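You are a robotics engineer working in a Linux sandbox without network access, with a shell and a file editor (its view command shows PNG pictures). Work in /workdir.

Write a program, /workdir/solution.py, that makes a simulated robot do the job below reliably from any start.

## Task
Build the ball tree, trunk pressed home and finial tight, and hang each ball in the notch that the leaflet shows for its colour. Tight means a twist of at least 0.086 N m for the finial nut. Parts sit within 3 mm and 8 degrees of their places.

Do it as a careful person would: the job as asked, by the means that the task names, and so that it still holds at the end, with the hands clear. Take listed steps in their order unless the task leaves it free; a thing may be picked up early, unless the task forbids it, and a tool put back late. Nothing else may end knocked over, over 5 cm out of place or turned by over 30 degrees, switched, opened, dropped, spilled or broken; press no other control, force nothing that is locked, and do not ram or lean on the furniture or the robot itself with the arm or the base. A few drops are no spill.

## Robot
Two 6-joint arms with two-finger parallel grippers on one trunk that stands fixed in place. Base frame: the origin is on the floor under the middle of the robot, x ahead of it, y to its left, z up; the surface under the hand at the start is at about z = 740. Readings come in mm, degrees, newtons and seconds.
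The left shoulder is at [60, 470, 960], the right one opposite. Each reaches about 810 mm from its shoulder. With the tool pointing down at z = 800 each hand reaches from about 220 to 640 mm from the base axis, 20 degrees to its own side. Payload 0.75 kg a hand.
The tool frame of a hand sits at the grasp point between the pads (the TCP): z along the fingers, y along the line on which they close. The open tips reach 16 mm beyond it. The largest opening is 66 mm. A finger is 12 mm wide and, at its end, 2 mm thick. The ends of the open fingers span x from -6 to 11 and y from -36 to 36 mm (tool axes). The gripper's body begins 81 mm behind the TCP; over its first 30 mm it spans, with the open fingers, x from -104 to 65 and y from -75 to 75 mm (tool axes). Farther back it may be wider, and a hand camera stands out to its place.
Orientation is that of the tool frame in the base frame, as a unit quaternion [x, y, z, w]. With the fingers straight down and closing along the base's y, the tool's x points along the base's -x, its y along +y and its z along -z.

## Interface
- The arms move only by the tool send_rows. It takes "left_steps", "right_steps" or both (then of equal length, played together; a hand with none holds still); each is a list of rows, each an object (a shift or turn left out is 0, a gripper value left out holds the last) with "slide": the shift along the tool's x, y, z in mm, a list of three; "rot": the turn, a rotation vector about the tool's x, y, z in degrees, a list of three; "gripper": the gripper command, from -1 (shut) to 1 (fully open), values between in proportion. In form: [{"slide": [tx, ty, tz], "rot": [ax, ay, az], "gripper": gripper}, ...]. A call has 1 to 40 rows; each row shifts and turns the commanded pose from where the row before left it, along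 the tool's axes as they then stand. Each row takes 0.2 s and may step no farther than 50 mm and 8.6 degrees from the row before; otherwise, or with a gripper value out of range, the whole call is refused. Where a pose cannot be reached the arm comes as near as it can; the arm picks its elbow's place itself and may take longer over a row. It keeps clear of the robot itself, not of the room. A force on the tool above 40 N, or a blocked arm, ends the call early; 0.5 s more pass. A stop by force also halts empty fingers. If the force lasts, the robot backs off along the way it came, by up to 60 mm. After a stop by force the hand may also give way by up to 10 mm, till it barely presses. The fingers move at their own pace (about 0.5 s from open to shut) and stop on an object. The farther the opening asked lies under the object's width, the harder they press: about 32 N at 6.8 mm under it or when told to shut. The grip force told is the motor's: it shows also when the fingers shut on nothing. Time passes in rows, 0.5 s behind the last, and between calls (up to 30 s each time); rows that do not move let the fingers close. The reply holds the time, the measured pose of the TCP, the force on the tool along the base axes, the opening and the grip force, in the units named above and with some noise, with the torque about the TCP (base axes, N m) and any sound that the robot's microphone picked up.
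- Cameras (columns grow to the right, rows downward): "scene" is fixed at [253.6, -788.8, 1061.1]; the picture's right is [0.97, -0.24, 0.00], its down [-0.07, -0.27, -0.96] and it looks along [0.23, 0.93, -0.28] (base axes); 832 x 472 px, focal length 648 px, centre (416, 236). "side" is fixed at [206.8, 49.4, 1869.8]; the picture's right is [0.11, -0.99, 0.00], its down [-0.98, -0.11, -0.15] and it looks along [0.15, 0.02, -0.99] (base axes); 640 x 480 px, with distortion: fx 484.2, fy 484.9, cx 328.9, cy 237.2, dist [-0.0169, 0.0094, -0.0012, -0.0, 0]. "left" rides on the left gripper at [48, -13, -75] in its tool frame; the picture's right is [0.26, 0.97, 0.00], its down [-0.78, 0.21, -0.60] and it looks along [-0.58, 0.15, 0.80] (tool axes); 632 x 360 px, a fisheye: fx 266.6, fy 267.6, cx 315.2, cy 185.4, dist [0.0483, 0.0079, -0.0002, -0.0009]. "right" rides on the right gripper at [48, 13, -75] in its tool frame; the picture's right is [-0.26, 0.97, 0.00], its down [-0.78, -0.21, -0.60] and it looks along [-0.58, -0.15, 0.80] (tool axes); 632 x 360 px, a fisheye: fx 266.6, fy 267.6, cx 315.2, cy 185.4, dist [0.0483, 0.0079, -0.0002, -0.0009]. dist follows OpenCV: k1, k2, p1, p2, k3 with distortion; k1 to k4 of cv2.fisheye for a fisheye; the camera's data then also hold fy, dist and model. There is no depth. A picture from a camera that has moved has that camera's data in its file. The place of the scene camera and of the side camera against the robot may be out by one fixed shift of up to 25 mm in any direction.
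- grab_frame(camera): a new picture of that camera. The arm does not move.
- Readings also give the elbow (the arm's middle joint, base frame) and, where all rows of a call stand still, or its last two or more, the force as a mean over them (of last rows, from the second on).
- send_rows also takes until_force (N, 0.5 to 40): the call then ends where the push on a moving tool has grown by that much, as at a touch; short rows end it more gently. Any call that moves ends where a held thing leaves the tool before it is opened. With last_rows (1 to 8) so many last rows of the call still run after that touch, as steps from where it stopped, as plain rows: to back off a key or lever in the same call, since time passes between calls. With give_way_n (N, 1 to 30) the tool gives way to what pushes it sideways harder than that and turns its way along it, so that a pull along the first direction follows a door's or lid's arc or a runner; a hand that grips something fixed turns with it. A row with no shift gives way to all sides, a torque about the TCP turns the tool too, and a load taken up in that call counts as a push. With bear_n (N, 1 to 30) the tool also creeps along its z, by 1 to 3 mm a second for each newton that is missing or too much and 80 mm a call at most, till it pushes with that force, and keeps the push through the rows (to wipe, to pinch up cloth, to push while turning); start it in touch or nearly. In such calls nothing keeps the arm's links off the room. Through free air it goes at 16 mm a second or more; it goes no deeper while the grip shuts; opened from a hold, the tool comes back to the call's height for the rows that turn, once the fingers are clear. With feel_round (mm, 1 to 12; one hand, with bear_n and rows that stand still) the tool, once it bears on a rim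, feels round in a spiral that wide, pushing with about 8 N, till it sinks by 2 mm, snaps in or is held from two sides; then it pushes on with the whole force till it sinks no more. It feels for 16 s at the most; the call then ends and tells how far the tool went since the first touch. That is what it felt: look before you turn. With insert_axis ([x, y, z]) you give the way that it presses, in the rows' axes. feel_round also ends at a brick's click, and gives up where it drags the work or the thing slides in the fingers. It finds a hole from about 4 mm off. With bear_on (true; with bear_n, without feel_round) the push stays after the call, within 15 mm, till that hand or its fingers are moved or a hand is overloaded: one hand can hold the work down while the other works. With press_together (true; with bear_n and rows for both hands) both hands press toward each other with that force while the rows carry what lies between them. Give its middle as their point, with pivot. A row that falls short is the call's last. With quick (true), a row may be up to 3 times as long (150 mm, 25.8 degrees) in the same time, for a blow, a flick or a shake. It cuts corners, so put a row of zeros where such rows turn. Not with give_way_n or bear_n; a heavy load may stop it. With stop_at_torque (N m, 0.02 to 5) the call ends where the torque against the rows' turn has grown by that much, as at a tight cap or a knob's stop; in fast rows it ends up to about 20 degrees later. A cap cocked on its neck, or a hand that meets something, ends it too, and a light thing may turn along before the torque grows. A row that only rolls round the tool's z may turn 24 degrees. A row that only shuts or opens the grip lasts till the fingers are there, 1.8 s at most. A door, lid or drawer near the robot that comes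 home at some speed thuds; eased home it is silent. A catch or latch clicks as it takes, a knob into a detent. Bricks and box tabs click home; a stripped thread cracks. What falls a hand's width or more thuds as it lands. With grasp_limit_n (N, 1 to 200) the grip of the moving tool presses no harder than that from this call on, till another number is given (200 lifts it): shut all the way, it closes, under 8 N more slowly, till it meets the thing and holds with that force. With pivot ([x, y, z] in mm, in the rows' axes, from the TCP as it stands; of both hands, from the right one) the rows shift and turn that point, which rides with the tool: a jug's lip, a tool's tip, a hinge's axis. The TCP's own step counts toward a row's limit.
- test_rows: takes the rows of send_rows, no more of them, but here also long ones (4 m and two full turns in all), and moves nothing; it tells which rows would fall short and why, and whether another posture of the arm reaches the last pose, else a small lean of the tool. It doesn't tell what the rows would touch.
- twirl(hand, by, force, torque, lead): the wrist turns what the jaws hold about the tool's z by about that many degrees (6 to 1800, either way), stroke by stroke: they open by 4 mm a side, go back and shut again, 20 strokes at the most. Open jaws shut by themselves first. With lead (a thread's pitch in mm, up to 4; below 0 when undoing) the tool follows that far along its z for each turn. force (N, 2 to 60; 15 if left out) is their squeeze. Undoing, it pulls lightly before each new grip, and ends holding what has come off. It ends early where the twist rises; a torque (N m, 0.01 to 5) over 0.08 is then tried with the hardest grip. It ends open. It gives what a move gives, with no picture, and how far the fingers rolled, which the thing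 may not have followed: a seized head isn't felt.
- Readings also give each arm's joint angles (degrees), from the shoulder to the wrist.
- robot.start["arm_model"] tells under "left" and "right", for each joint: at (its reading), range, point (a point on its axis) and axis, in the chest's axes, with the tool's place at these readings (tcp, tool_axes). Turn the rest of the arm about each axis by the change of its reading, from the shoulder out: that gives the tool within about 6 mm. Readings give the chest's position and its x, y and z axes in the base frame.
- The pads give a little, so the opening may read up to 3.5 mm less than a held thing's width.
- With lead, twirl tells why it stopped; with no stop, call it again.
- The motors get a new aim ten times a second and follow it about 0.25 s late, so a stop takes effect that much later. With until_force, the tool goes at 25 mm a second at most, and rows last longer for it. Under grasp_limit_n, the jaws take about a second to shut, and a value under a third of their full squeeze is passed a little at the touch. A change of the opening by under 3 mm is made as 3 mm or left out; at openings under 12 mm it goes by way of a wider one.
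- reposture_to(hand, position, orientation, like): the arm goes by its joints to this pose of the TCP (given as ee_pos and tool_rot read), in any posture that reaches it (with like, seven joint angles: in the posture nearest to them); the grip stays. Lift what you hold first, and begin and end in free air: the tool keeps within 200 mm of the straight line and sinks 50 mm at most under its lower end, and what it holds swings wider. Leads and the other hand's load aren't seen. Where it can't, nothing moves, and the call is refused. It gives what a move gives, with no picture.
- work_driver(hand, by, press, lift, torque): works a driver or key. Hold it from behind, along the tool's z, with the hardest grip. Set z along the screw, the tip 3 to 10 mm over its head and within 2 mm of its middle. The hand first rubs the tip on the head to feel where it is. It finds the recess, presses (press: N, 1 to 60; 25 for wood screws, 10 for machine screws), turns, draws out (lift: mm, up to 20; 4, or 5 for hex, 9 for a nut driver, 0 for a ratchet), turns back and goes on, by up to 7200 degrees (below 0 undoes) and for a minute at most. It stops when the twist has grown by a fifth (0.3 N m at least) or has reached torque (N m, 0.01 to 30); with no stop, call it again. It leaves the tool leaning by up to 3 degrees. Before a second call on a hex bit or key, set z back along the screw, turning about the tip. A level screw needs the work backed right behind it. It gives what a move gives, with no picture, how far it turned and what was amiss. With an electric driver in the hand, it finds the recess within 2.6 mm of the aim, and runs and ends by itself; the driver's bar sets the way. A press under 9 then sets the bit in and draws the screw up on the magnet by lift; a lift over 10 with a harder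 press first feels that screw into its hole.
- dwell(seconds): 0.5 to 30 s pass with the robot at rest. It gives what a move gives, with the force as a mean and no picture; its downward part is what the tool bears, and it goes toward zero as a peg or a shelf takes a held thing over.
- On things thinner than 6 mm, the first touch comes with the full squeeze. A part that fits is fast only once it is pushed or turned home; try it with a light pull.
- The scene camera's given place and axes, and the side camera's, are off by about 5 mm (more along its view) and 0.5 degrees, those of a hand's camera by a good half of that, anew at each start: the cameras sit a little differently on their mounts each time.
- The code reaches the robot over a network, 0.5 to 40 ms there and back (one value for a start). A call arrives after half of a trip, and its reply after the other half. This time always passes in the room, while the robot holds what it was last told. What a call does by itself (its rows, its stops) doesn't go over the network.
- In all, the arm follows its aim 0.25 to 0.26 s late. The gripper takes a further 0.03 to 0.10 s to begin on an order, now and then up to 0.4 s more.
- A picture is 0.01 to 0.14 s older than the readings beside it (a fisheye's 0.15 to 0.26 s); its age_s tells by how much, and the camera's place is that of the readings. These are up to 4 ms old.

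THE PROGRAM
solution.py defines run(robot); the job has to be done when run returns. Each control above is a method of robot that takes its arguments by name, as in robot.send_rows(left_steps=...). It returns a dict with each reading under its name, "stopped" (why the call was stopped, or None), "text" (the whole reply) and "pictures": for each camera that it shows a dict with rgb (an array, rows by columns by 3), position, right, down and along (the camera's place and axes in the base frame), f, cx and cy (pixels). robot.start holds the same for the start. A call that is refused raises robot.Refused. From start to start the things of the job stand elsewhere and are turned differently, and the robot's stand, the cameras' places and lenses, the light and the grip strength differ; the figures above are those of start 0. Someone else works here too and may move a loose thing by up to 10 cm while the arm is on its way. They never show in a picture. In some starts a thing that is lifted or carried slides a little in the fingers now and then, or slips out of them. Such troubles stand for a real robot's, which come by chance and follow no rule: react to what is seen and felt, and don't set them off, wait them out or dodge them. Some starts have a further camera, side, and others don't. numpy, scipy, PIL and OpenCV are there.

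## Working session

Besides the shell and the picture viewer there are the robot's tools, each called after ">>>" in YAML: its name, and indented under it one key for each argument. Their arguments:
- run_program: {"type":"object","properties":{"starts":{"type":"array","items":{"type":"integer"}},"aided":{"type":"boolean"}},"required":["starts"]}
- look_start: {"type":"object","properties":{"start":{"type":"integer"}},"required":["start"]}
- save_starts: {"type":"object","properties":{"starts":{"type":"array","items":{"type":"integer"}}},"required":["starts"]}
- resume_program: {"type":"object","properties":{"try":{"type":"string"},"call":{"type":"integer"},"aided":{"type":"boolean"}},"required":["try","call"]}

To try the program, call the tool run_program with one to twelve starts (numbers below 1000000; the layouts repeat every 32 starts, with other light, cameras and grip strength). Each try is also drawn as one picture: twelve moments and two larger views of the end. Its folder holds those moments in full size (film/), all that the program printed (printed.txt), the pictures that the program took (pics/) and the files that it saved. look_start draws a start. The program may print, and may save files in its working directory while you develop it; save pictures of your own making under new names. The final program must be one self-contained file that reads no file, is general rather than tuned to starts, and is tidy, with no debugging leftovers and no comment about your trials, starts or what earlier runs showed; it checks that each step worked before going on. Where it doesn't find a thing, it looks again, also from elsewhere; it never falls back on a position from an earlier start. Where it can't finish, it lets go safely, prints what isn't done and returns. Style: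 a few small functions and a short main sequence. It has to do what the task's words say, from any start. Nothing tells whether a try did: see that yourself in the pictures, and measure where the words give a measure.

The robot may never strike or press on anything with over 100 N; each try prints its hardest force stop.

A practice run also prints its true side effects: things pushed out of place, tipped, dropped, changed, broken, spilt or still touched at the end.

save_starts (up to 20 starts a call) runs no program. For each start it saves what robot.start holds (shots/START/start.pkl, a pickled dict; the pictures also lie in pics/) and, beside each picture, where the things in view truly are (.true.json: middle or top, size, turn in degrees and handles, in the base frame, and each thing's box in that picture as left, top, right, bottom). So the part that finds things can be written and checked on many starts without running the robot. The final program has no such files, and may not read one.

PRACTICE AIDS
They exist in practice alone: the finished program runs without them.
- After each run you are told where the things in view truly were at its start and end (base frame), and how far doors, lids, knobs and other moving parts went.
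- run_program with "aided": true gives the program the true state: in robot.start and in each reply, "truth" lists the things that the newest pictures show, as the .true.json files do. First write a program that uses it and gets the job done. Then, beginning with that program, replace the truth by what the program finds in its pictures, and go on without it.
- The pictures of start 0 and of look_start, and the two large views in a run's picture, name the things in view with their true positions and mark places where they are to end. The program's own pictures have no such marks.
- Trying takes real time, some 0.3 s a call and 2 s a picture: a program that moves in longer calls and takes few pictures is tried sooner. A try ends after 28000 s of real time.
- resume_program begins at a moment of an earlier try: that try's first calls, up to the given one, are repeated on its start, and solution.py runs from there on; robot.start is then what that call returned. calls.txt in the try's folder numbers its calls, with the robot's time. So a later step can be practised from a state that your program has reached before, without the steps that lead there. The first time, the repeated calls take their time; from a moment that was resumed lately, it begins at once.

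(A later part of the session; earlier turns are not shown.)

```bash
cd /workdir; wc -l src/*.py; cat src/10_geometry.py src/40_hand.py
```

```text
  161 src/10_geometry.py
   72 src/20_camera.py
  156 src/30_outlines.py
   64 src/32_fit.py
  145 src/35_things.py
  248 src/40_hand.py
   36 src/45_calibrate.py
  147 src/50_search.py
  110 src/55_scene.py
  283 src/60_plan.py
  169 src/70_look.py
  246 src/80_moves.py
  170 src/90_job.py
 2007 total
"""Builds the ball tree and hangs its balls.

Lengths are in mm and angles in degrees. A pose is a 4 x 4 matrix; most functions also take arrays of poses.
"""
import collections
import contextlib
import copy
import itertools
from functools import cached_property

import cv2
import numpy as np
from scipy.optimize import least_squares
from scipy.spatial import cKDTree
from scipy.spatial.transform import Rotation

X, Y, Z = np.eye(3)
FLAT = X + Y
TABLE = 740.0
inverse = np.linalg.inv


class Trouble(Exception):
    """A step did not work."""


# ---------------------------------------------------------------- geometry

def norm(v):
    return np.sqrt(np.square(v).sum(-1))


def unit(v):
    return np.asarray(v, float) / (norm(v)[..., None] + 1e-12)


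def heading(v):
    return np.degrees(np.arctan2(v[..., 1], v[..., 0]))


def angle(a, b):
    return np.degrees(np.arccos(np.clip((unit(a) * unit(b)).sum(-1), -1, 1)))


def at(pose):
    return pose[..., :3, 3]


def axis(pose, k):
    return pose[..., :3, k]


def shift(v):
    pose = np.tile(np.eye(4), np.shape(v)[:-1] + (1, 1))
    pose[..., :3, 3] = v
    return pose


def turn(vector):
    pose = shift(np.zeros(np.shape(vector)))
    matrices = Rotation.from_rotvec(np.reshape(vector, (-1, 3)), degrees=True).as_matrix()
    pose[..., :3, :3] = matrices.reshape(np.shape(vector) + (3,))
    return pose


def about(line, degrees):
    return turn(np.multiply.outer(degrees, line))


def turn_vector(pose):
    return Rotation.from_matrix(pose[..., :3, :3]).as_rotvec(degrees=True)


def put_at(pose, place):
    return shift(place - at(pose)) @ pose


def frame(z, x):
    """The rotation with this z axis and an x axis near the given one."""
    y = unit(np.cross(z, x))
    pose = shift(0 * y)
    pose[..., :3, :3] = np.stack(np.broadcast_arrays(np.cross(y, unit(z)), y, unit(z)), -1)
    return pose


def placed(pose, points):
    origin = at(pose) if np.ndim(points) == 1 else at(pose)[..., None, :]
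    return points @ pose[..., :3, :3].swapaxes(-1, -2) + origin


def product(*sets):
    """Every chain of one pose from each set."""
    poses = np.eye(4)[None]
    for more in sets:
        poses = (poses[:, None] @ np.reshape(more, (-1, 4, 4))).reshape(-1, 4, 4)
    return poses


def between(a, b, step=25, swing=6):
    """Poses along the straight way from a (left out) to b."""
    spin = turn_vector(inverse(a) @ b)
    n = int(max(norm(at(b) - at(a)) / step, norm(spin) / swing)) + 1
    t = np.arange(1, n + 1) / n
    return shift(np.outer(t, at(b) - at(a))) @ a @ about(spin, t)


def downward(yaw, lean=0, roll=0):
    """Fingers down, leaning toward the heading yaw; without roll the camera is on the lower side."""
    return product(about(Z, yaw), about(Y, 180 - np.array(lean)), about(Z, roll)).squeeze()


def spokes(n):
    return axis(about(Z, np.arange(n) * 360 / n), 0)


# ---------------------------------------------------------------- the arms

SHOULDER = {"left": np.array([60, 470, 960.0]), "right": np.array([60, -470, 960.0])}
JOINT_LOW = np.array([-120, -90, 27, -160, 4, -170])
JOINT_HIGH = np.array([120, 70, 170, 160, 123, 170])
ELBOW, FOREARM, WRIST = np.array([59.55, 0, 300]), 300.0, 200.0


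def elbow_pose(q):
    return about(Z, q[..., 0]) @ about(Y, q[..., 1]) @ shift(ELBOW) @ about(Y, q[..., 2])


def forward(q):
    """The pose of the tool, seen from the shoulder."""
    wrist = elbow_pose(q) @ shift(Z * FOREARM)
    return wrist @ about(Z, q[..., 3]) @ about(Y, q[..., 4]) @ about(Z, q[..., 5]) @ shift(Z * WRIST)


def backward(pose):
    """The joint angles for a pose seen from the shoulder. Beyond its reach the arm is stretched."""
    w, upper = at(pose) - axis(pose, 2) * WRIST, norm(ELBOW)
    bend = np.arccos(np.clip((norm(w) ** 2 - upper ** 2 - FOREARM ** 2) / (2 * upper * FOREARM), -1, 1))
    rise = np.arctan2(norm(w * FLAT), w[..., 2]) - np.arctan2(FOREARM * np.sin(bend), upper + FOREARM * np.cos(bend))
    bend, rise, crank = np.degrees(bend), np.degrees(rise), heading(ELBOW[::-2])
    wrist = about(Y, -rise - bend) @ about(Z, -heading(w)) @ pose
    return np.stack([heading(w), rise - crank, bend + crank, heading(axis(wrist, 2)), angle(axis(wrist, 2), Z),
                     heading(wrist[..., 2, :2] * [-1, 1])], -1)


def energy(q):
    """A measure of how high the arm's weight is."""
    tool = forward(q)
    return (2.15 * at(elbow_pose(q)) + 1.9 * placed(tool, -Z * WRIST) + .35 * at(tool))[..., 2] / 300


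def softness(q):
    """By how many degrees each joint sags from its aim, and by how many friction may hold it back."""
    pull = (energy(q) - energy(q + np.eye(6))) / np.radians(1)
    return pull * [0, .27, .17, 3, 2.7, 0], abs(pull) * [0, .085, .1, 0, 0, 0] + [.28, .33, .24, .08, .08, .35]


def comes_to_rest(q, command):
    """Where joints at q come to rest under a commanded pose."""
    aim = backward(command)
    sag, friction = softness(aim)
    return np.clip(q, aim + sag - friction, aim + sag + friction)


# ---------------------------------------------------------------- moving a hand

LENS_AXES = np.array([[-.2551, .9669, -.0004], [-.7754, -.2048, -.5973], [-.5776, -.1521, .802]]).T
OPEN = 66.0
# Spheres (x, y, z, radius) that stand for a finger, counted from its inner face, and for the gripper's body.
FINGER = np.array([(x, r + z * (z < 0) / -9, z, r) for z, r, xs in (
    (15, 1.5, (0, 7.5)), (9, 2.5, (-1, 7.5)), (1, 4, (-2, 3, 8)), (-9, 6.5, (-3, 8)), (-21, 9, (-6, 9)),
    (-34, 11, (-10, 2, 15)), (-47, 11, (-14, 2, 20)), (-60, 12, (-8, 12))) for x in xs])
BODY = np.array([(x, y, -83, 17) for x in (-11, 11) for y in range(-63, 64, 18)]
                + [(32, 11, -78, 15), (50, 11, -76, 21), (-12, -8, -112, 32), (-12, 8, -112, 32), (-55, 0, -118, 27)]
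                + [(x, y, -112, 25) for x in (-85, -108) for y in (-11, 11)] + [(0, 0, -155, 44), (0, 0, -200, 44)])
FOREARM_SPHERES = np.array([(0, 0, z, 45) for z in range(0, 300, 45)])


class Hand:
    """An arm with its gripper and camera. Poses are true ones: the errors of the readings are taken out."""

    def __init__(self, robot, side):
        self.robot, self.side = robot, side
        self.mirror = np.array([1, -1 if side == "left" else 1, 1])
        self.lens = shift(self.mirror * [48.65, 12.47, -74.24]) @ frame(
            self.mirror * LENS_AXES[:, 2], self.mirror * LENS_AXES[:, 0] * self.mirror[1])
        self.errors = np.zeros(15)
        self.parts, self.grips, self.parked, self.snapped, self.table_tones = [], None, False, False, None
        self.read(robot.start)
        self.goal, self.origin, self.shunned, self.twists = self.pose, self.pose, [], itertools.cycle((0, 20, -20))
        self.sent, self.bias = forward(self.q - softness(self.q)[0]), np.eye(4)

    @property
    def command(self):
        """The commanded pose: the sum of all rows sent, corrected by what the readings have shown."""
        return self.bias @ self.sent

    @property
    def shoulder(self):
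        return SHOULDER[self.side] + self.errors[6:9]

    @property
    def pose(self):
        return self.true_pose(self.q)

    @property
    def load(self):
        return self.parts[0] if self.parts else None

    def true_pose(self, q):
        return shift(self.shoulder) @ forward(q + self.errors[:6])

    def true_lens(self):
        return put_at(turn(self.errors[12:]) @ self.lens, at(self.lens) + self.errors[9:12])

    def joints(self, poses):
        return backward(shift(-self.shoulder) @ poses) - self.errors[:6]

    def slack(self, poses):
        """By how many degrees the joints stay within their limits."""
        q = self.joints(poses)
        return np.minimum(q - JOINT_LOW, JOINT_HIGH - q).min(-1)

    def bearing(self, point):
        return heading(point - self.shoulder)

    def range(self, point):
        return norm((point - self.shoulder) * FLAT)

    def dislike(self, poses):
        """A cost for poses like those at which the present step has met trouble."""
        return sum(60 * np.exp(-np.square((poses - bad) / [.75, .75, .75, 90]).sum((-2, -1))) for bad in self.shunned)

    def clearance(self, poses, opening, room, spare=0, limit=25):
        """The least gap between the room and the arm. All but the fingers count as thicker by spare."""
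        finger = FINGER + [0, opening / 2, 0, 0]
        elbow = shift(self.shoulder) @ elbow_pose(self.joints(poses) + self.errors[:6])
        parts = ((poses, np.r_[finger, finger * [1, -1, 1, 1]], 0), (poses, BODY * np.r_[self.mirror, 1], spare),
                 (elbow, FOREARM_SPHERES, spare))
        return np.min([(room.distance(placed(pose, spheres[:, :3]), spheres[:, 3].max() + more + limit + room.DOUBT)
                        - spheres[:, 3] - more).min(-1) for pose, spheres, more in parts], 0).clip(None, limit)

    def gaps(self, poses, opening, room):
        """The least gap between the room and the arm with its load."""
        gaps = self.clearance(poses, opening, room)
        if self.load:
            gaps = np.minimum(gaps, room.distance(placed(poses @ self.load.local, self.load.bulk), 30).min(-1))
        return gaps

    def read(self, reply):
        self.reading = shift(reply[self.side + "_ee_pos"] - SHOULDER[self.side])
        self.reading[:3, :3] = Rotation.from_quat(reply[self.side + "_tool_rot"]).as_matrix()
        self.q = backward(self.reading)
        self.width = reply[self.side + "_grip_width"]
        self.force = np.array(reply[self.side + "_contact_force"])
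        self.twist = reply[self.side + "_torque"] @ axis(self.reading, 2)
        self.snapped |= "snap" in (reply.get("heard") or "")

    def play(self, rows, **options):
        try:
            reply = self.robot.send_rows(**{self.side + "_steps": rows}, **options)
        except self.robot.Refused as refusal:
            raise Trouble("a move was refused: %s" % refusal)
        self.read(reply)
        if reply["stopped"]:
            self.sent, self.bias = self.reading, np.eye(4)
            raise Trouble("the %s hand was stopped" % self.side)
        for row in rows:
            self.sent = self.sent @ shift(row["slide"]) @ turn(row["rot"])

    def send(self, commands, opening=None, learn=True, **options):
        """Sends commanded poses as rows. The bias takes up half of what the arm then misses them by."""
        poses, expected = [self.command], self.q
        for command in commands:
            poses += list(between(poses[-1], command, 48, 8.3))
            expected = comes_to_rest(expected, command)
        steps = inverse(poses[:-1]) @ poses[1:]
        rows = [{"slide": at(step).tolist(), "rot": turn_vector(step).tolist()} for step in steps]
        if opening is not None:
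            rows[0]["gripper"] = float(np.clip(2 * opening / OPEN - 1, -1, 1))
        for i in range(0, len(rows), 40):
            self.play(rows[i:i + 40], **options)
        if learn:
            aim = backward(self.command)
            self.bias = forward(aim + .5 * np.clip(self.q - expected, -1.5, 1.5)) @ inverse(forward(aim)) @ self.bias

    def track(self, path, opening=None):
        """Follows joint readings, each commanded ahead by the friction that will hold it back."""
        q, way, commands = self.q, np.zeros(6), []
        for i, goal in enumerate(path):
            ahead = path[min(i + 2, len(path) - 1)] - q
            way = np.where(abs(ahead) > .12, np.sign(ahead), way)
            sag, friction = softness(goal)
            commands.append(forward(goal - sag + way * friction))
            q = goal
        self.send(commands + commands[-1:], opening)

    def line(self, *poses, step=20):
        """Moves straight through the poses."""
        path = np.concatenate([between(a, b, step) for a, b in zip((self.pose,) + poses, poses)])
        if self.slack(path).min() < -3:
            raise Trouble("the %s hand cannot reach there" % self.side)
        self.track(self.joints(path))

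    def nudge(self, goal, point=0 * Z):
        """Moves a point of the tool toward a goal near by, by a shift alone, which is finer than a turn."""
        command = self.command
        for _ in range(30):
            miss = goal - placed(self.true_pose(comes_to_rest(self.q, command)), point)
            if norm(miss) > .05:
                command = shift(.6 * miss) @ command
        self.send(between(self.command, command, 4))

    def trim(self, goal, point=0 * Z):
        for _ in range(4):
            if norm(placed(self.pose, point) - goal) > 1:
                self.nudge(goal, point)

    def ease(self, bias):
        """Stops pressing on what the tool has touched since it had this bias."""
        self.bias = bias
        self.nudge(at(self.pose))

    def creep(self, start, goal, pace, point=0 * Z):
        """Steps a point of the tool along a line, to its end or until it is stuck. Returns the length that is left."""
        back, bias = unit(start - goal), self.bias
        left = [(placed(self.pose, point) - goal) @ back]
        while left[-1] > .7:
            if len(left) > 4 and left[-5] - left[-1] < 1.5:
                self.ease(bias)
                break
            self.nudge(goal + back * max(left[-1] - pace, 0), point)
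            left.append((placed(self.pose, point) - goal) @ back)
        return left[-1]

    def raised(self, q, height):
        """Joint readings like these that have the TCP at least about this high."""
        pose = self.true_pose(q)
        wrist = placed(pose, -Z * WRIST) - self.shoulder + Z * max(height - at(pose)[2], 0)
        reach = min(norm(wrist * FLAT), np.sqrt(max(590 ** 2 - wrist[2] ** 2, 1)))
        arm = self.joints(shift(self.shoulder + unit(wrist * FLAT) * reach + Z * (wrist[2] + WRIST)))[:3]
        pitch = q[4] + (q[1:3] - arm[1:]).sum() * np.cos(np.radians(q[3]))
        return np.clip(np.r_[arm, q[3], pitch, q[5]], JOINT_LOW, JOINT_HIGH)

    def judge(self, stops, opening, room):
        """A path through these joint readings, and by how much it comes closer to the room than it should."""
        path = np.concatenate([np.linspace(a, b, int(max(abs(b - a) / [4, 3, 4, 7, 7, 7])) + 2)
                               for a, b in zip(stops, stops[1:]) if abs(b - a).max() > .5] + [stops[-1:]])
        poses = self.true_pose(np.insert(path, range(1, len(path)), (path[1:] + path[:-1]) / 2, 0))
        gaps = self.gaps(poses, opening, room)
        wanted = np.minimum(*[gaps[i] - 2 + .1 * norm(at(poses) - at(poses[i])) for i in (0, -1)]).clip(None, 22)
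        return (wanted - gaps).max(), path, stops

    def travel(self, goal, room, opening=None):
        """Goes to a pose by the lowest way that is free. If none is, the best one is bent at random until it is."""
        end, best, random = self.joints(goal), (np.inf,), np.random.default_rng(0)
        self.goal, self.parked = goal, False
        for height in [0, 860, 900, 950, 1000, 1050, 1100, 1160, 1230] + 200 * [None]:
            if height is None:
                bends = np.clip(best[2][1:3] + random.normal(0, 7, (2, 6)), JOINT_LOW, JOINT_HIGH)
            else:
                bends = self.raised(self.q, height), self.raised(end, height)
            way = self.judge(np.array([self.q, *bends, end]), max(opening or 0, self.width), room)
            best = min(best, way, key=lambda option: option[0])
            if best[0] < (4 if height is None else 0):
                break
        if best[0] > 14:
            raise Trouble("the %s hand finds no free way" % self.side)
        self.track(best[1], opening)

    def grip(self, opening, force=200):
        self.send([self.command] * 3, opening, learn=False, grasp_limit_n=force)

    def release(self, opening):
        """Opens the fingers, only a little at first, so that a load settles between them."""
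        if self.load:
            self.grip(self.width + 5)
            self.load.give_to(None)
        self.grip(opening)

    def look(self):
        self.read(self.robot.dwell(seconds=.5))
        return View(self.robot.grab_frame(camera=self.side)["pictures"][self.side], self)

    def facing(self, target, turns, distance):
        """The poses with these orientations from which the camera sees the target between the fingers."""
        sight = unit([-.36, -self.mirror[1] * .12, .92])
        return shift(target) @ turns @ shift(-at(self.lens) - np.multiply.outer(distance, sight))

    def park(self, room):
        bearing = 15 if self.side == "left" else -10
        place = self.shoulder * FLAT + placed(about(Z, bearing), [260, 0, 1090])
        self.travel(put_at(downward(bearing), place), room)
        self.parked = True

    def viewpoint(self, target, room, others=()):
        """A free pose near by that shows the target from the side, and not as the other views do."""
        turns = downward(self.bearing(target) + np.arange(0, 360, 20), (0, 15, 30, 45), (0, 60, -60))
        poses = np.concatenate([self.facing(target, turns, distance) for distance in (175, 215, 270)])
        poses = poses[self.slack(poses) > 3]
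        sights = placed(poses, at(self.lens)) - target
        cost = (abs(self.joints(poses) - self.q) @ [.3, .3, .3, .1, .1, .1] + .4 * norm(sights)
                + abs(angle(sights, Z) - 38) + self.dislike(poses))
        for view in others:
            cost += 2 * np.maximum(45 - angle(sights, view.eye - target), 0)
        for i in np.argsort(cost)[:200]:
            line = target + np.outer(np.arange(60, 160, 10), unit(sights[i]))
            if self.clearance(poses[i], OPEN, room) > 22 and room.distance(line).min() > 2:
                return poses[i]
        raise Trouble("the %s hand gets no view of it" % self.side)
```

```bash
cd /workdir; cat src/70_look.py src/80_moves.py
```

```text
# ---------------------------------------------------------------- keeping track of things

WIDE = (14, 10, 7, 5, 3, 2, 2)


SLIDES = product(shift(np.outer([0, 2.5, 5, 8, -2.5], Z)), about(Y, [0, 4, -4]))
SLIPS = product(shift([0 * X, 6 * X, -6 * X, 6 * Z, 12 * Z]), about(Y, range(-60, 61, 12)))


def refit_load(view, hand):
    """Finds how the load sits in the fingers. That it has slid or turned is believed only on good evidence."""
    load = hand.load
    pivot = put_at(hand.pose, placed(load.pose, hand.grips.point))
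    best = Fit([view], load.outline, load.pose, [2, .7, 2, .7, 1, .7], WIDE[2:], pivot)
    for changes, margin in ((SLIDES, .06), (SLIPS, .15)):
        fits = [Fit([view], load.outline, start, [3, .7, 3, 2, 6, 1], WIDE[1:], pivot)
                for start in pivot @ changes @ inverse(pivot) @ load.pose]
        best = max([best] + [fit for fit in fits if fit.score > best.score + margin and fit.good.sum() > best.good.sum()],
                   key=lambda fit: fit.score)
        if best.score > load.mark:
            break
    if best.score > load.mark - .1:
        load.pose = best.pose


def look(hand):
    """A view in which the hand's load, if any, has been found and masked."""
    view = hand.look()
    if hand.load:
        if hand.width < hand.grips.width - 7:
            raise Trouble("the %s slipped out of the fingers" % hand.load.kind.name)
        refit_load(view, hand)
        for member in hand.load.family:
            draw_hull(view.hidden, view.project(member.points))
    return view


def swing_arms(views, tree):
    """Finds how the arms are turned within their play on the trunk, which is taken to be midway between them."""
    arms, swings, yaws = [part for part in tree.parts if part.kind is ARM], np.array([0, 3, -3, 6, -6, 9, -9]), []
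    for arm in arms:
        fits = [Fit(views, arm.own_outline, start, [.7, .7, .7, .3, .3, 2], WIDE[1:]) for start in arm.pose @ about(Z, swings)]
        best = fits[np.argmax([fit.good.sum() for fit in fits] - abs(swings))]
        yaws.append(heading(axis(inverse(tree.pose) @ best.pose, 0)))
    midway = np.mean([(yaw + 45) % 90 - 45 for yaw in yaws] or 0)
    tree.pose = tree.pose @ about(Z, midway)
    for arm, yaw in zip(arms, yaws):
        square = 90 * round((yaw - midway) / 90)
        arm.local = put_at(about(Z, np.clip(yaw - midway, square - 5, square + 5)), at(arm.local))


def sight(views, thing):
    """Corrects the pose of a thing, and of what it is part of. Tells whether it is where it should be."""
    root = thing.root
    if root.kind in SUPPORTS:
        root.level()
    spread = [3, 3, 2, .6, .6, 2] if root.kind in SUPPORTS else [3, 3, 1.5, 2, 2, 5]
    before, root.pose = root.pose, Fit(views, root.outline, root.pose, spread, WIDE).pose
    swing_arms(views, root)
    if all(Fit(views, member.own_outline, member.pose, [.5] * 6, (3, 2)).match < member.kind.mark - .1
           for member in root.family if member is root or member.kind in (TRUNK, ARM)):
        root.pose = before
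        return False
    return True


def find_again(views, support, allowed):
    """Finds a support that may have been shifted within the allowed cells, or turned. Tells whether it did."""
    support.level()
    place, yaw, _ = search(support.kind, views, allowed)
    place = at(locate(support.kind, views, place, yaw).pose)
    swings = np.arange(-90, 90, 6)
    starts = np.r_[[support.pose], put_at(about(Z, swings) @ support.pose, place)]
    fits = [Fit(views, support.outline, start, [3, 3, 2, .3, .3, 3], WIDE[1:6]) for start in starts]
    best = fits[np.argmax([fit.score for fit in fits] - np.r_[0, .03 + abs(swings) / 2000])]
    before, support.pose = support.pose, best.pose
    if sight(views, support):
        return True
    support.pose = before
    return False


def close_views(scene, point):
    """Two views of a point from different sides."""
    left, right = scene.hands
    hand, views = left if left.range(point) < max(640, right.range(point)) else right, []
    for _ in range(2):
        scene.go(hand, hand.viewpoint(point, scene.room(), views), OPEN)
        views.append(look(hand))
    return views


def believed(views, thing, fit):
    if thing.kind in BALL_KINDS:
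        return colour_share(views, thing.kind, placed(fit.pose, thing.kind.middle)) > .25
    return fit.score > thing.mark


def fit_on_entry(views, thing):
    """The best fit of a thing at its seat or anywhere on its way in."""
    places, site = thing.seat
    offsets = np.r_[places.entry[1:], [0 * Z]]
    offsets = np.concatenate([np.linspace(a, b, int(norm(b - a) / 5) + 2) for a, b in zip(offsets, offsets[1:])])
    points = placed(places.site(site), offsets)
    if thing.kind in BALL_KINDS:
        shares = colour_share(views, thing.kind, points + thing.kind.middle)
        points = points[shares >= .7 * shares.max()]
        return locate_ball(views, product(put_at(places.site(site), points), about(Z, [-15, 0, 15])))
    fits = [Fit(views, thing.outline, start, [1, 1, 2, 2, 2, 4], WIDE[3:]) for start in put_at(thing.pose, points)]
    return max(fits, key=lambda fit: fit.score - .002 * norm(at(fit.pose) - at(places.site(site))))


def refit(scene, views, thing, radius=110):
    """Finds a thing on its seat, or else where it was; a round one also within the radius. Tells whether it did."""
    if thing.seat:
        fit = fit_on_entry(views, thing)
    elif thing.kind.colour == "wood":
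        along = axis(thing.pose, 2 if thing.kind is TRUNK else 0)
        fit = locate(thing.kind, views, thing.middle, heading(along) if thing.kind in (ARM, TRUNK) else 0)
    else:
        others = [other for other in scene.things if other is not thing and other.kind is thing.kind]
        fit = locate(thing.kind, views, search(thing.kind, views, around(thing.middle, radius), others)[0])
    if not believed(views, thing, fit):
        return False
    thing.pose = thing.rest = fit.pose
    return True


def examine(scene, thing):
    """Finds the exact pose of a thing that is not held, and of the balls next to it."""
    point = placed(thing.pose, (thing.bulk.min(0) + thing.bulk.max(0)) / 2)
    views, root = close_views(scene, point), thing.root
    if root.kind in SUPPORTS and not find_again(views, root, around(root.middle, 130)):
        scene.stale = True
        raise Trouble("the %s is not where it was" % root.kind.name)
    if thing.kind not in SUPPORTS and not refit(scene, views, thing):
        thing.give_to(None)
        thing.seat, scene.stale = None, True
        raise Trouble("the %s is not where it was" % thing.kind.name)
    for ball in scene.loose(*BALL_KINDS):
        if (ball is not thing and norm(ball.middle - point) < 130 and min(shows(view, ball) for view in views) > .7
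                and colour_share(views, ball.kind, ball.middle) < .4):
            refit(scene, views, ball)


def look_again(scene):
    """Surveys the table anew, since something has moved."""
    views = []
    for hand in sorted(scene.hands, key=lambda hand: hand.parked):
        scene.make_way_for(hand)
        room = Room([scene.walls, brick([200, -700, 850], [800, 900, 850], 15)],
                    [thing.points for thing in scene.things if not thing.root.holder])
        views += survey_views(hand, room, look)
    known = []
    for support in scene.loose(*SUPPORTS):
        place = search(support.kind, views, scene.top & around(support.middle, 200), known)[0]
        find_again(best_views(views, place), support, around(place, 20))
        known += support.family
    loose = scene.loose(TRUNK, *PARTS)
    known += [thing for thing in loose if refit(scene, best_views(views, thing.middle), thing, 10)]
    for thing in loose:
        if thing not in known:
            place, yaw, likeness = search(thing.kind, views, scene.top, known)
            if likeness > .25:
                thing.pose = thing.rest = locate(thing.kind, best_views(views, place), place, yaw).pose
                known.append(thing)
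    scene.stale = False


# ---------------------------------------------------------------- taking and putting

def take(scene, thing, hand, grips, grip):
    """Closes a hand on a thing. The fingers come in with the opening that leaves them most room."""
    way, room = grip @ shift(np.outer([APPROACH, 20, 0], -Z)), scene.room(aim=thing)
    opening = max(np.linspace(grips.opening, OPEN, 4), key=lambda wide: hand.clearance(thing.pose @ way, wide, room).min())
    scene.go(hand, thing.pose @ way[0], opening, thing)
    if not sight([look(hand)], thing):
        raise Trouble("the %s is not where it was" % thing.kind.name)
    start, _, end = thing.pose @ way
    hand.line(start)
    if hand.creep(at(start), at(end), 9) > 5:
        raise Trouble("the fingers do not get round the %s" % thing.kind.name)
    hand.trim(at(end))
    hand.grip(0, grips.force)
    if abs(hand.width - grips.width + 1) > 4.5:
        raise Trouble("the fingers missed the %s" % thing.kind.name)
    hand.grips = grips


def hold(hand, thing):
    """Notes that a thing is between the fingers, which have drawn it to their middle."""
    thing.rest, hand.origin = thing.pose, hand.pose
    thing.give_to(hand)
    thing.local = shift(-Y * placed(thing.local, hand.grips.point)) @ thing.local


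def take_out(hand):
    """Takes the load up, or out of its seat."""
    path = shift(way_out(hand.load)) @ hand.pose
    hand.line(*path, step=10)
    hand.trim(at(path[-1]))
    hand.load.seat = None


def pick(scene, thing, plan):
    take(scene, thing, plan.hand, plan.grips, plan.grip)
    hold(plan.hand, thing)
    take_out(plan.hand)
    look(plan.hand)


def lead_points(plan):
    """The points through which the lead point of a thing comes in."""
    return placed(plan.places.site(plan.site) @ shift(plan.places.entry) @ plan.turn, plan.places.lead)


def entry_pose(plan, thing):
    """The pose of the tool when the held thing is at the start of the entry."""
    return plan.places.site(plan.site) @ shift(plan.places.entry[0]) @ plan.turn @ inverse(thing.local)


PEEKS = np.array([[0, aside, -back] for aside in (12, 25, 38) for back in (0, 25)])


def peeks(scene, hand, pose, marks):
    """Views from a pose and from both sides of it, there where the marks show best past the fingers and the load."""
    hand.line(pose)
    views = [look(hand)]
    for side in (-1, 1):
        stands = pose @ shift(PEEKS * [1, side, 1])
        hidden = sample(views[0].hidden, views[0].project(placed(views[0].tool @ inverse(stands), marks)), 1) > 0
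        free = (hand.slack(stands) > 1) & (hand.gaps(stands, hand.width, scene.room()) > 10)
        if free.any():
            hand.line(stands[free][np.argmax((PEEKS @ [0, .005, .006] - hidden.mean(1))[free])])
            views.append(look(hand))
    return views


def aim(scene, thing, plan):
    """Sets the pose of a place's holder right by what is seen close to the mouth."""
    holder, mouth, pose = plan.places.holder, lead_points(plan)[1], entry_pose(plan, thing)

    def near_mouth(eye):
        rows = holder.outline(eye)
        return rows[norm(placed(holder.pose, rows[:, :3]) - mouth) < 45]

    marks = near_mouth(placed(inverse(holder.pose) @ pose, at(plan.hand.lens)))[:, :3]
    views = peeks(scene, plan.hand, pose, placed(holder.pose, marks))
    if not sight(views, holder):
        scene.stale = True
        raise Trouble("the %s is not where it was" % holder.kind.name)
    spread = [1.5, 1.5, .7, .1, .1, .3 if holder.kind is ARM else 4]
    change = Fit(views, near_mouth, holder.pose, spread, WIDE[3:], shift(mouth)).pose @ inverse(holder.pose)
    holder.root.pose = change @ holder.root.pose


def goes_in(plan, thing):
    """Takes the held thing along the entry. Tells whether it got through; if not, it has been taken back out."""
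    hand, points, lead = plan.hand, lead_points(plan), placed(thing.local, plan.places.lead)
    hand.line(entry_pose(plan, thing))
    hand.trim(points[0], lead)
    bias, thing.seat = hand.bias, (plan.places, plan.site) if plan.places.keeps else None
    for k, pace in zip(range(1, len(points)), plan.places.paces):
        if hand.creep(points[k - 1], points[k], pace, lead) > plan.places.leeway:
            for k in range(k, 0, -1):
                hand.creep(points[k], points[k - 1], 9, lead)
            thing.seat = None
            return False
    hand.ease(bias)
    return True


ASIDES = np.r_[about(Z, [0, 0, 4, -4]), shift(spokes(4)), about(Z, [7, -7]), shift(2 * spokes(8)[1::2])]


def put(scene, thing, plan):
    """Lets go of the held thing at its place. If it is caught on the way in, it is tried a little aside."""
    hand = plan.hand
    scene.go(hand, entry_pose(plan, thing))
    for aside in ASIDES:
        if plan.places.holder:
            aim(scene, thing, plan)
        else:
            look(hand)
        attempt = plan._replace(turn=aside @ plan.turn)
        if goes_in(attempt, thing):
            return let_go(hand, plan.places.site(plan.site) @ attempt.turn)
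    raise Trouble("the %s does not go in" % thing.kind.name)


def let_go(hand, pose):
    """Leaves the load at this pose, on its seat if it has one."""
    load = hand.load
    hand.release(hand.grips.opening)
    load.pose = load.rest = pose
    load.give_to(load.seat and load.seat[0].holder)
    back_off(hand)


def back_off(hand):
    hand.line(hand.pose @ shift(-Z * APPROACH), step=10)


def put_back(scene, hand):
    """Lets go of the load where it was taken up."""
    above = shift(Z * LIFT) @ hand.origin
    scene.go(hand, above)
    hand.creep(at(above), at(hand.origin), 4)
    let_go(hand, hand.load.rest)


def empty_hands(scene):
    for hand in scene.hands:
        if hand.load:
            put_back(scene, hand)
    return True


def recover(scene):
    """Notes what has been dropped, and frees the hands from what they are at."""
    scene.troubled = False
    for hand in scene.hands:
        load = hand.load
        if load and hand.width < hand.grips.width - 7:
            scene.stale = not load.seat
            place = at(load.seat[0].site(load.seat[1])) if load.seat else at(load.pose) * FLAT + at(load.rest) * Z
            let_go(hand, put_at(load.pose, place))
        elif load and load.seat:
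            take_out(hand)
        elif not load and not hand.parked:
            hand.release(max(hand.width, 44))
            if hand.clearance(hand.pose, hand.width, scene.room()) < 15:
                back_off(hand)


def persist(scene, step, tries=6):
    """Repeats a step until it tells that it is done, so long as it does not meet trouble too often."""
    for hand in scene.hands:
        hand.shunned = []
    for _ in range(4 * tries):
        try:
            if scene.troubled:
                recover(scene)
            if scene.stale:
                look_again(scene)
            if step():
                return
        except Trouble as trouble:
            print("Trouble: %s." % trouble)
            scene.troubled, tries = True, tries - 1
            for hand in scene.hands:
                hand.shunned.append(hand.goal)
            if not tries:
                raise
    raise Trouble("no way to go on was found")


def seated(thing):
    return bool(thing.seat) and norm(at(thing.pose) - at(thing.seat[0].site(thing.seat[1]))) < 5


def move_once(scene, thing, plan):
    """Makes the next move of a plan: takes the thing up, or puts it down."""
    (put if thing.holder is plan.hand else pick)(scene, thing, plan)


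def neighbours(scene, thing, gap):
    """The loose parts that come closer to a thing than the gap, as seen from above; the nearest first."""
    tree = cKDTree(thing.points * FLAT)
    gaps = {other: tree.query(other.points * FLAT)[0].min() for other in scene.loose(*PARTS) if other is not thing}
    return sorted((other for other in gaps if gaps[other] < gap), key=gaps.get)


def on_its_tail(thing):
    return thing.kind in BALL_KINDS and thing.tilt < 30 and thing.middle[2] < TABLE + TAIL + 5


def move_aside(scene, others):
    """Moves the first of these things that can be moved. Tells whether there was one."""
    for other in others:
        if next_move(scene, other, []):
            examine(scene, other)
            for _ in range(2):
                plan = next_move(scene, other, [])
                if not plan:
                    raise Trouble("the %s is in the way" % other.kind.name)
                move_once(scene, other, plan)
            return True
    return False


def bring(scene, thing, *goals):
    """Takes a thing to one of the goals, by way of stopovers if need be, and sees that it is there."""
    def step():
        if thing.holder not in scene.hands:
            empty_hands(scene)
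            examine(scene, thing)
            if seated(thing) and thing.seat[0] in goals:
                return True
            if not thing.holder and not on_its_tail(thing) and move_aside(scene, filter(on_its_tail, neighbours(scene, thing, 4))):
                return False
        plan = next_move(scene, thing, goals)
        if plan:
            move_once(scene, thing, plan)
        elif thing.holder in scene.hands:
            put_back(scene, thing.holder)
        elif not move_aside(scene, neighbours(scene, thing, 150)):
            raise Trouble("the hands cannot get at the %s" % thing.kind.name)

    persist(scene, step)
    if thing.kind not in BALL_KINDS:
        yaw = heading(axis(thing.local, 0)) if thing.kind is ARM else 90 * round(heading(axis(thing.local, 0)) / 90)
        thing.local = thing.seat[0].sites[0] @ about(Z, yaw)
```

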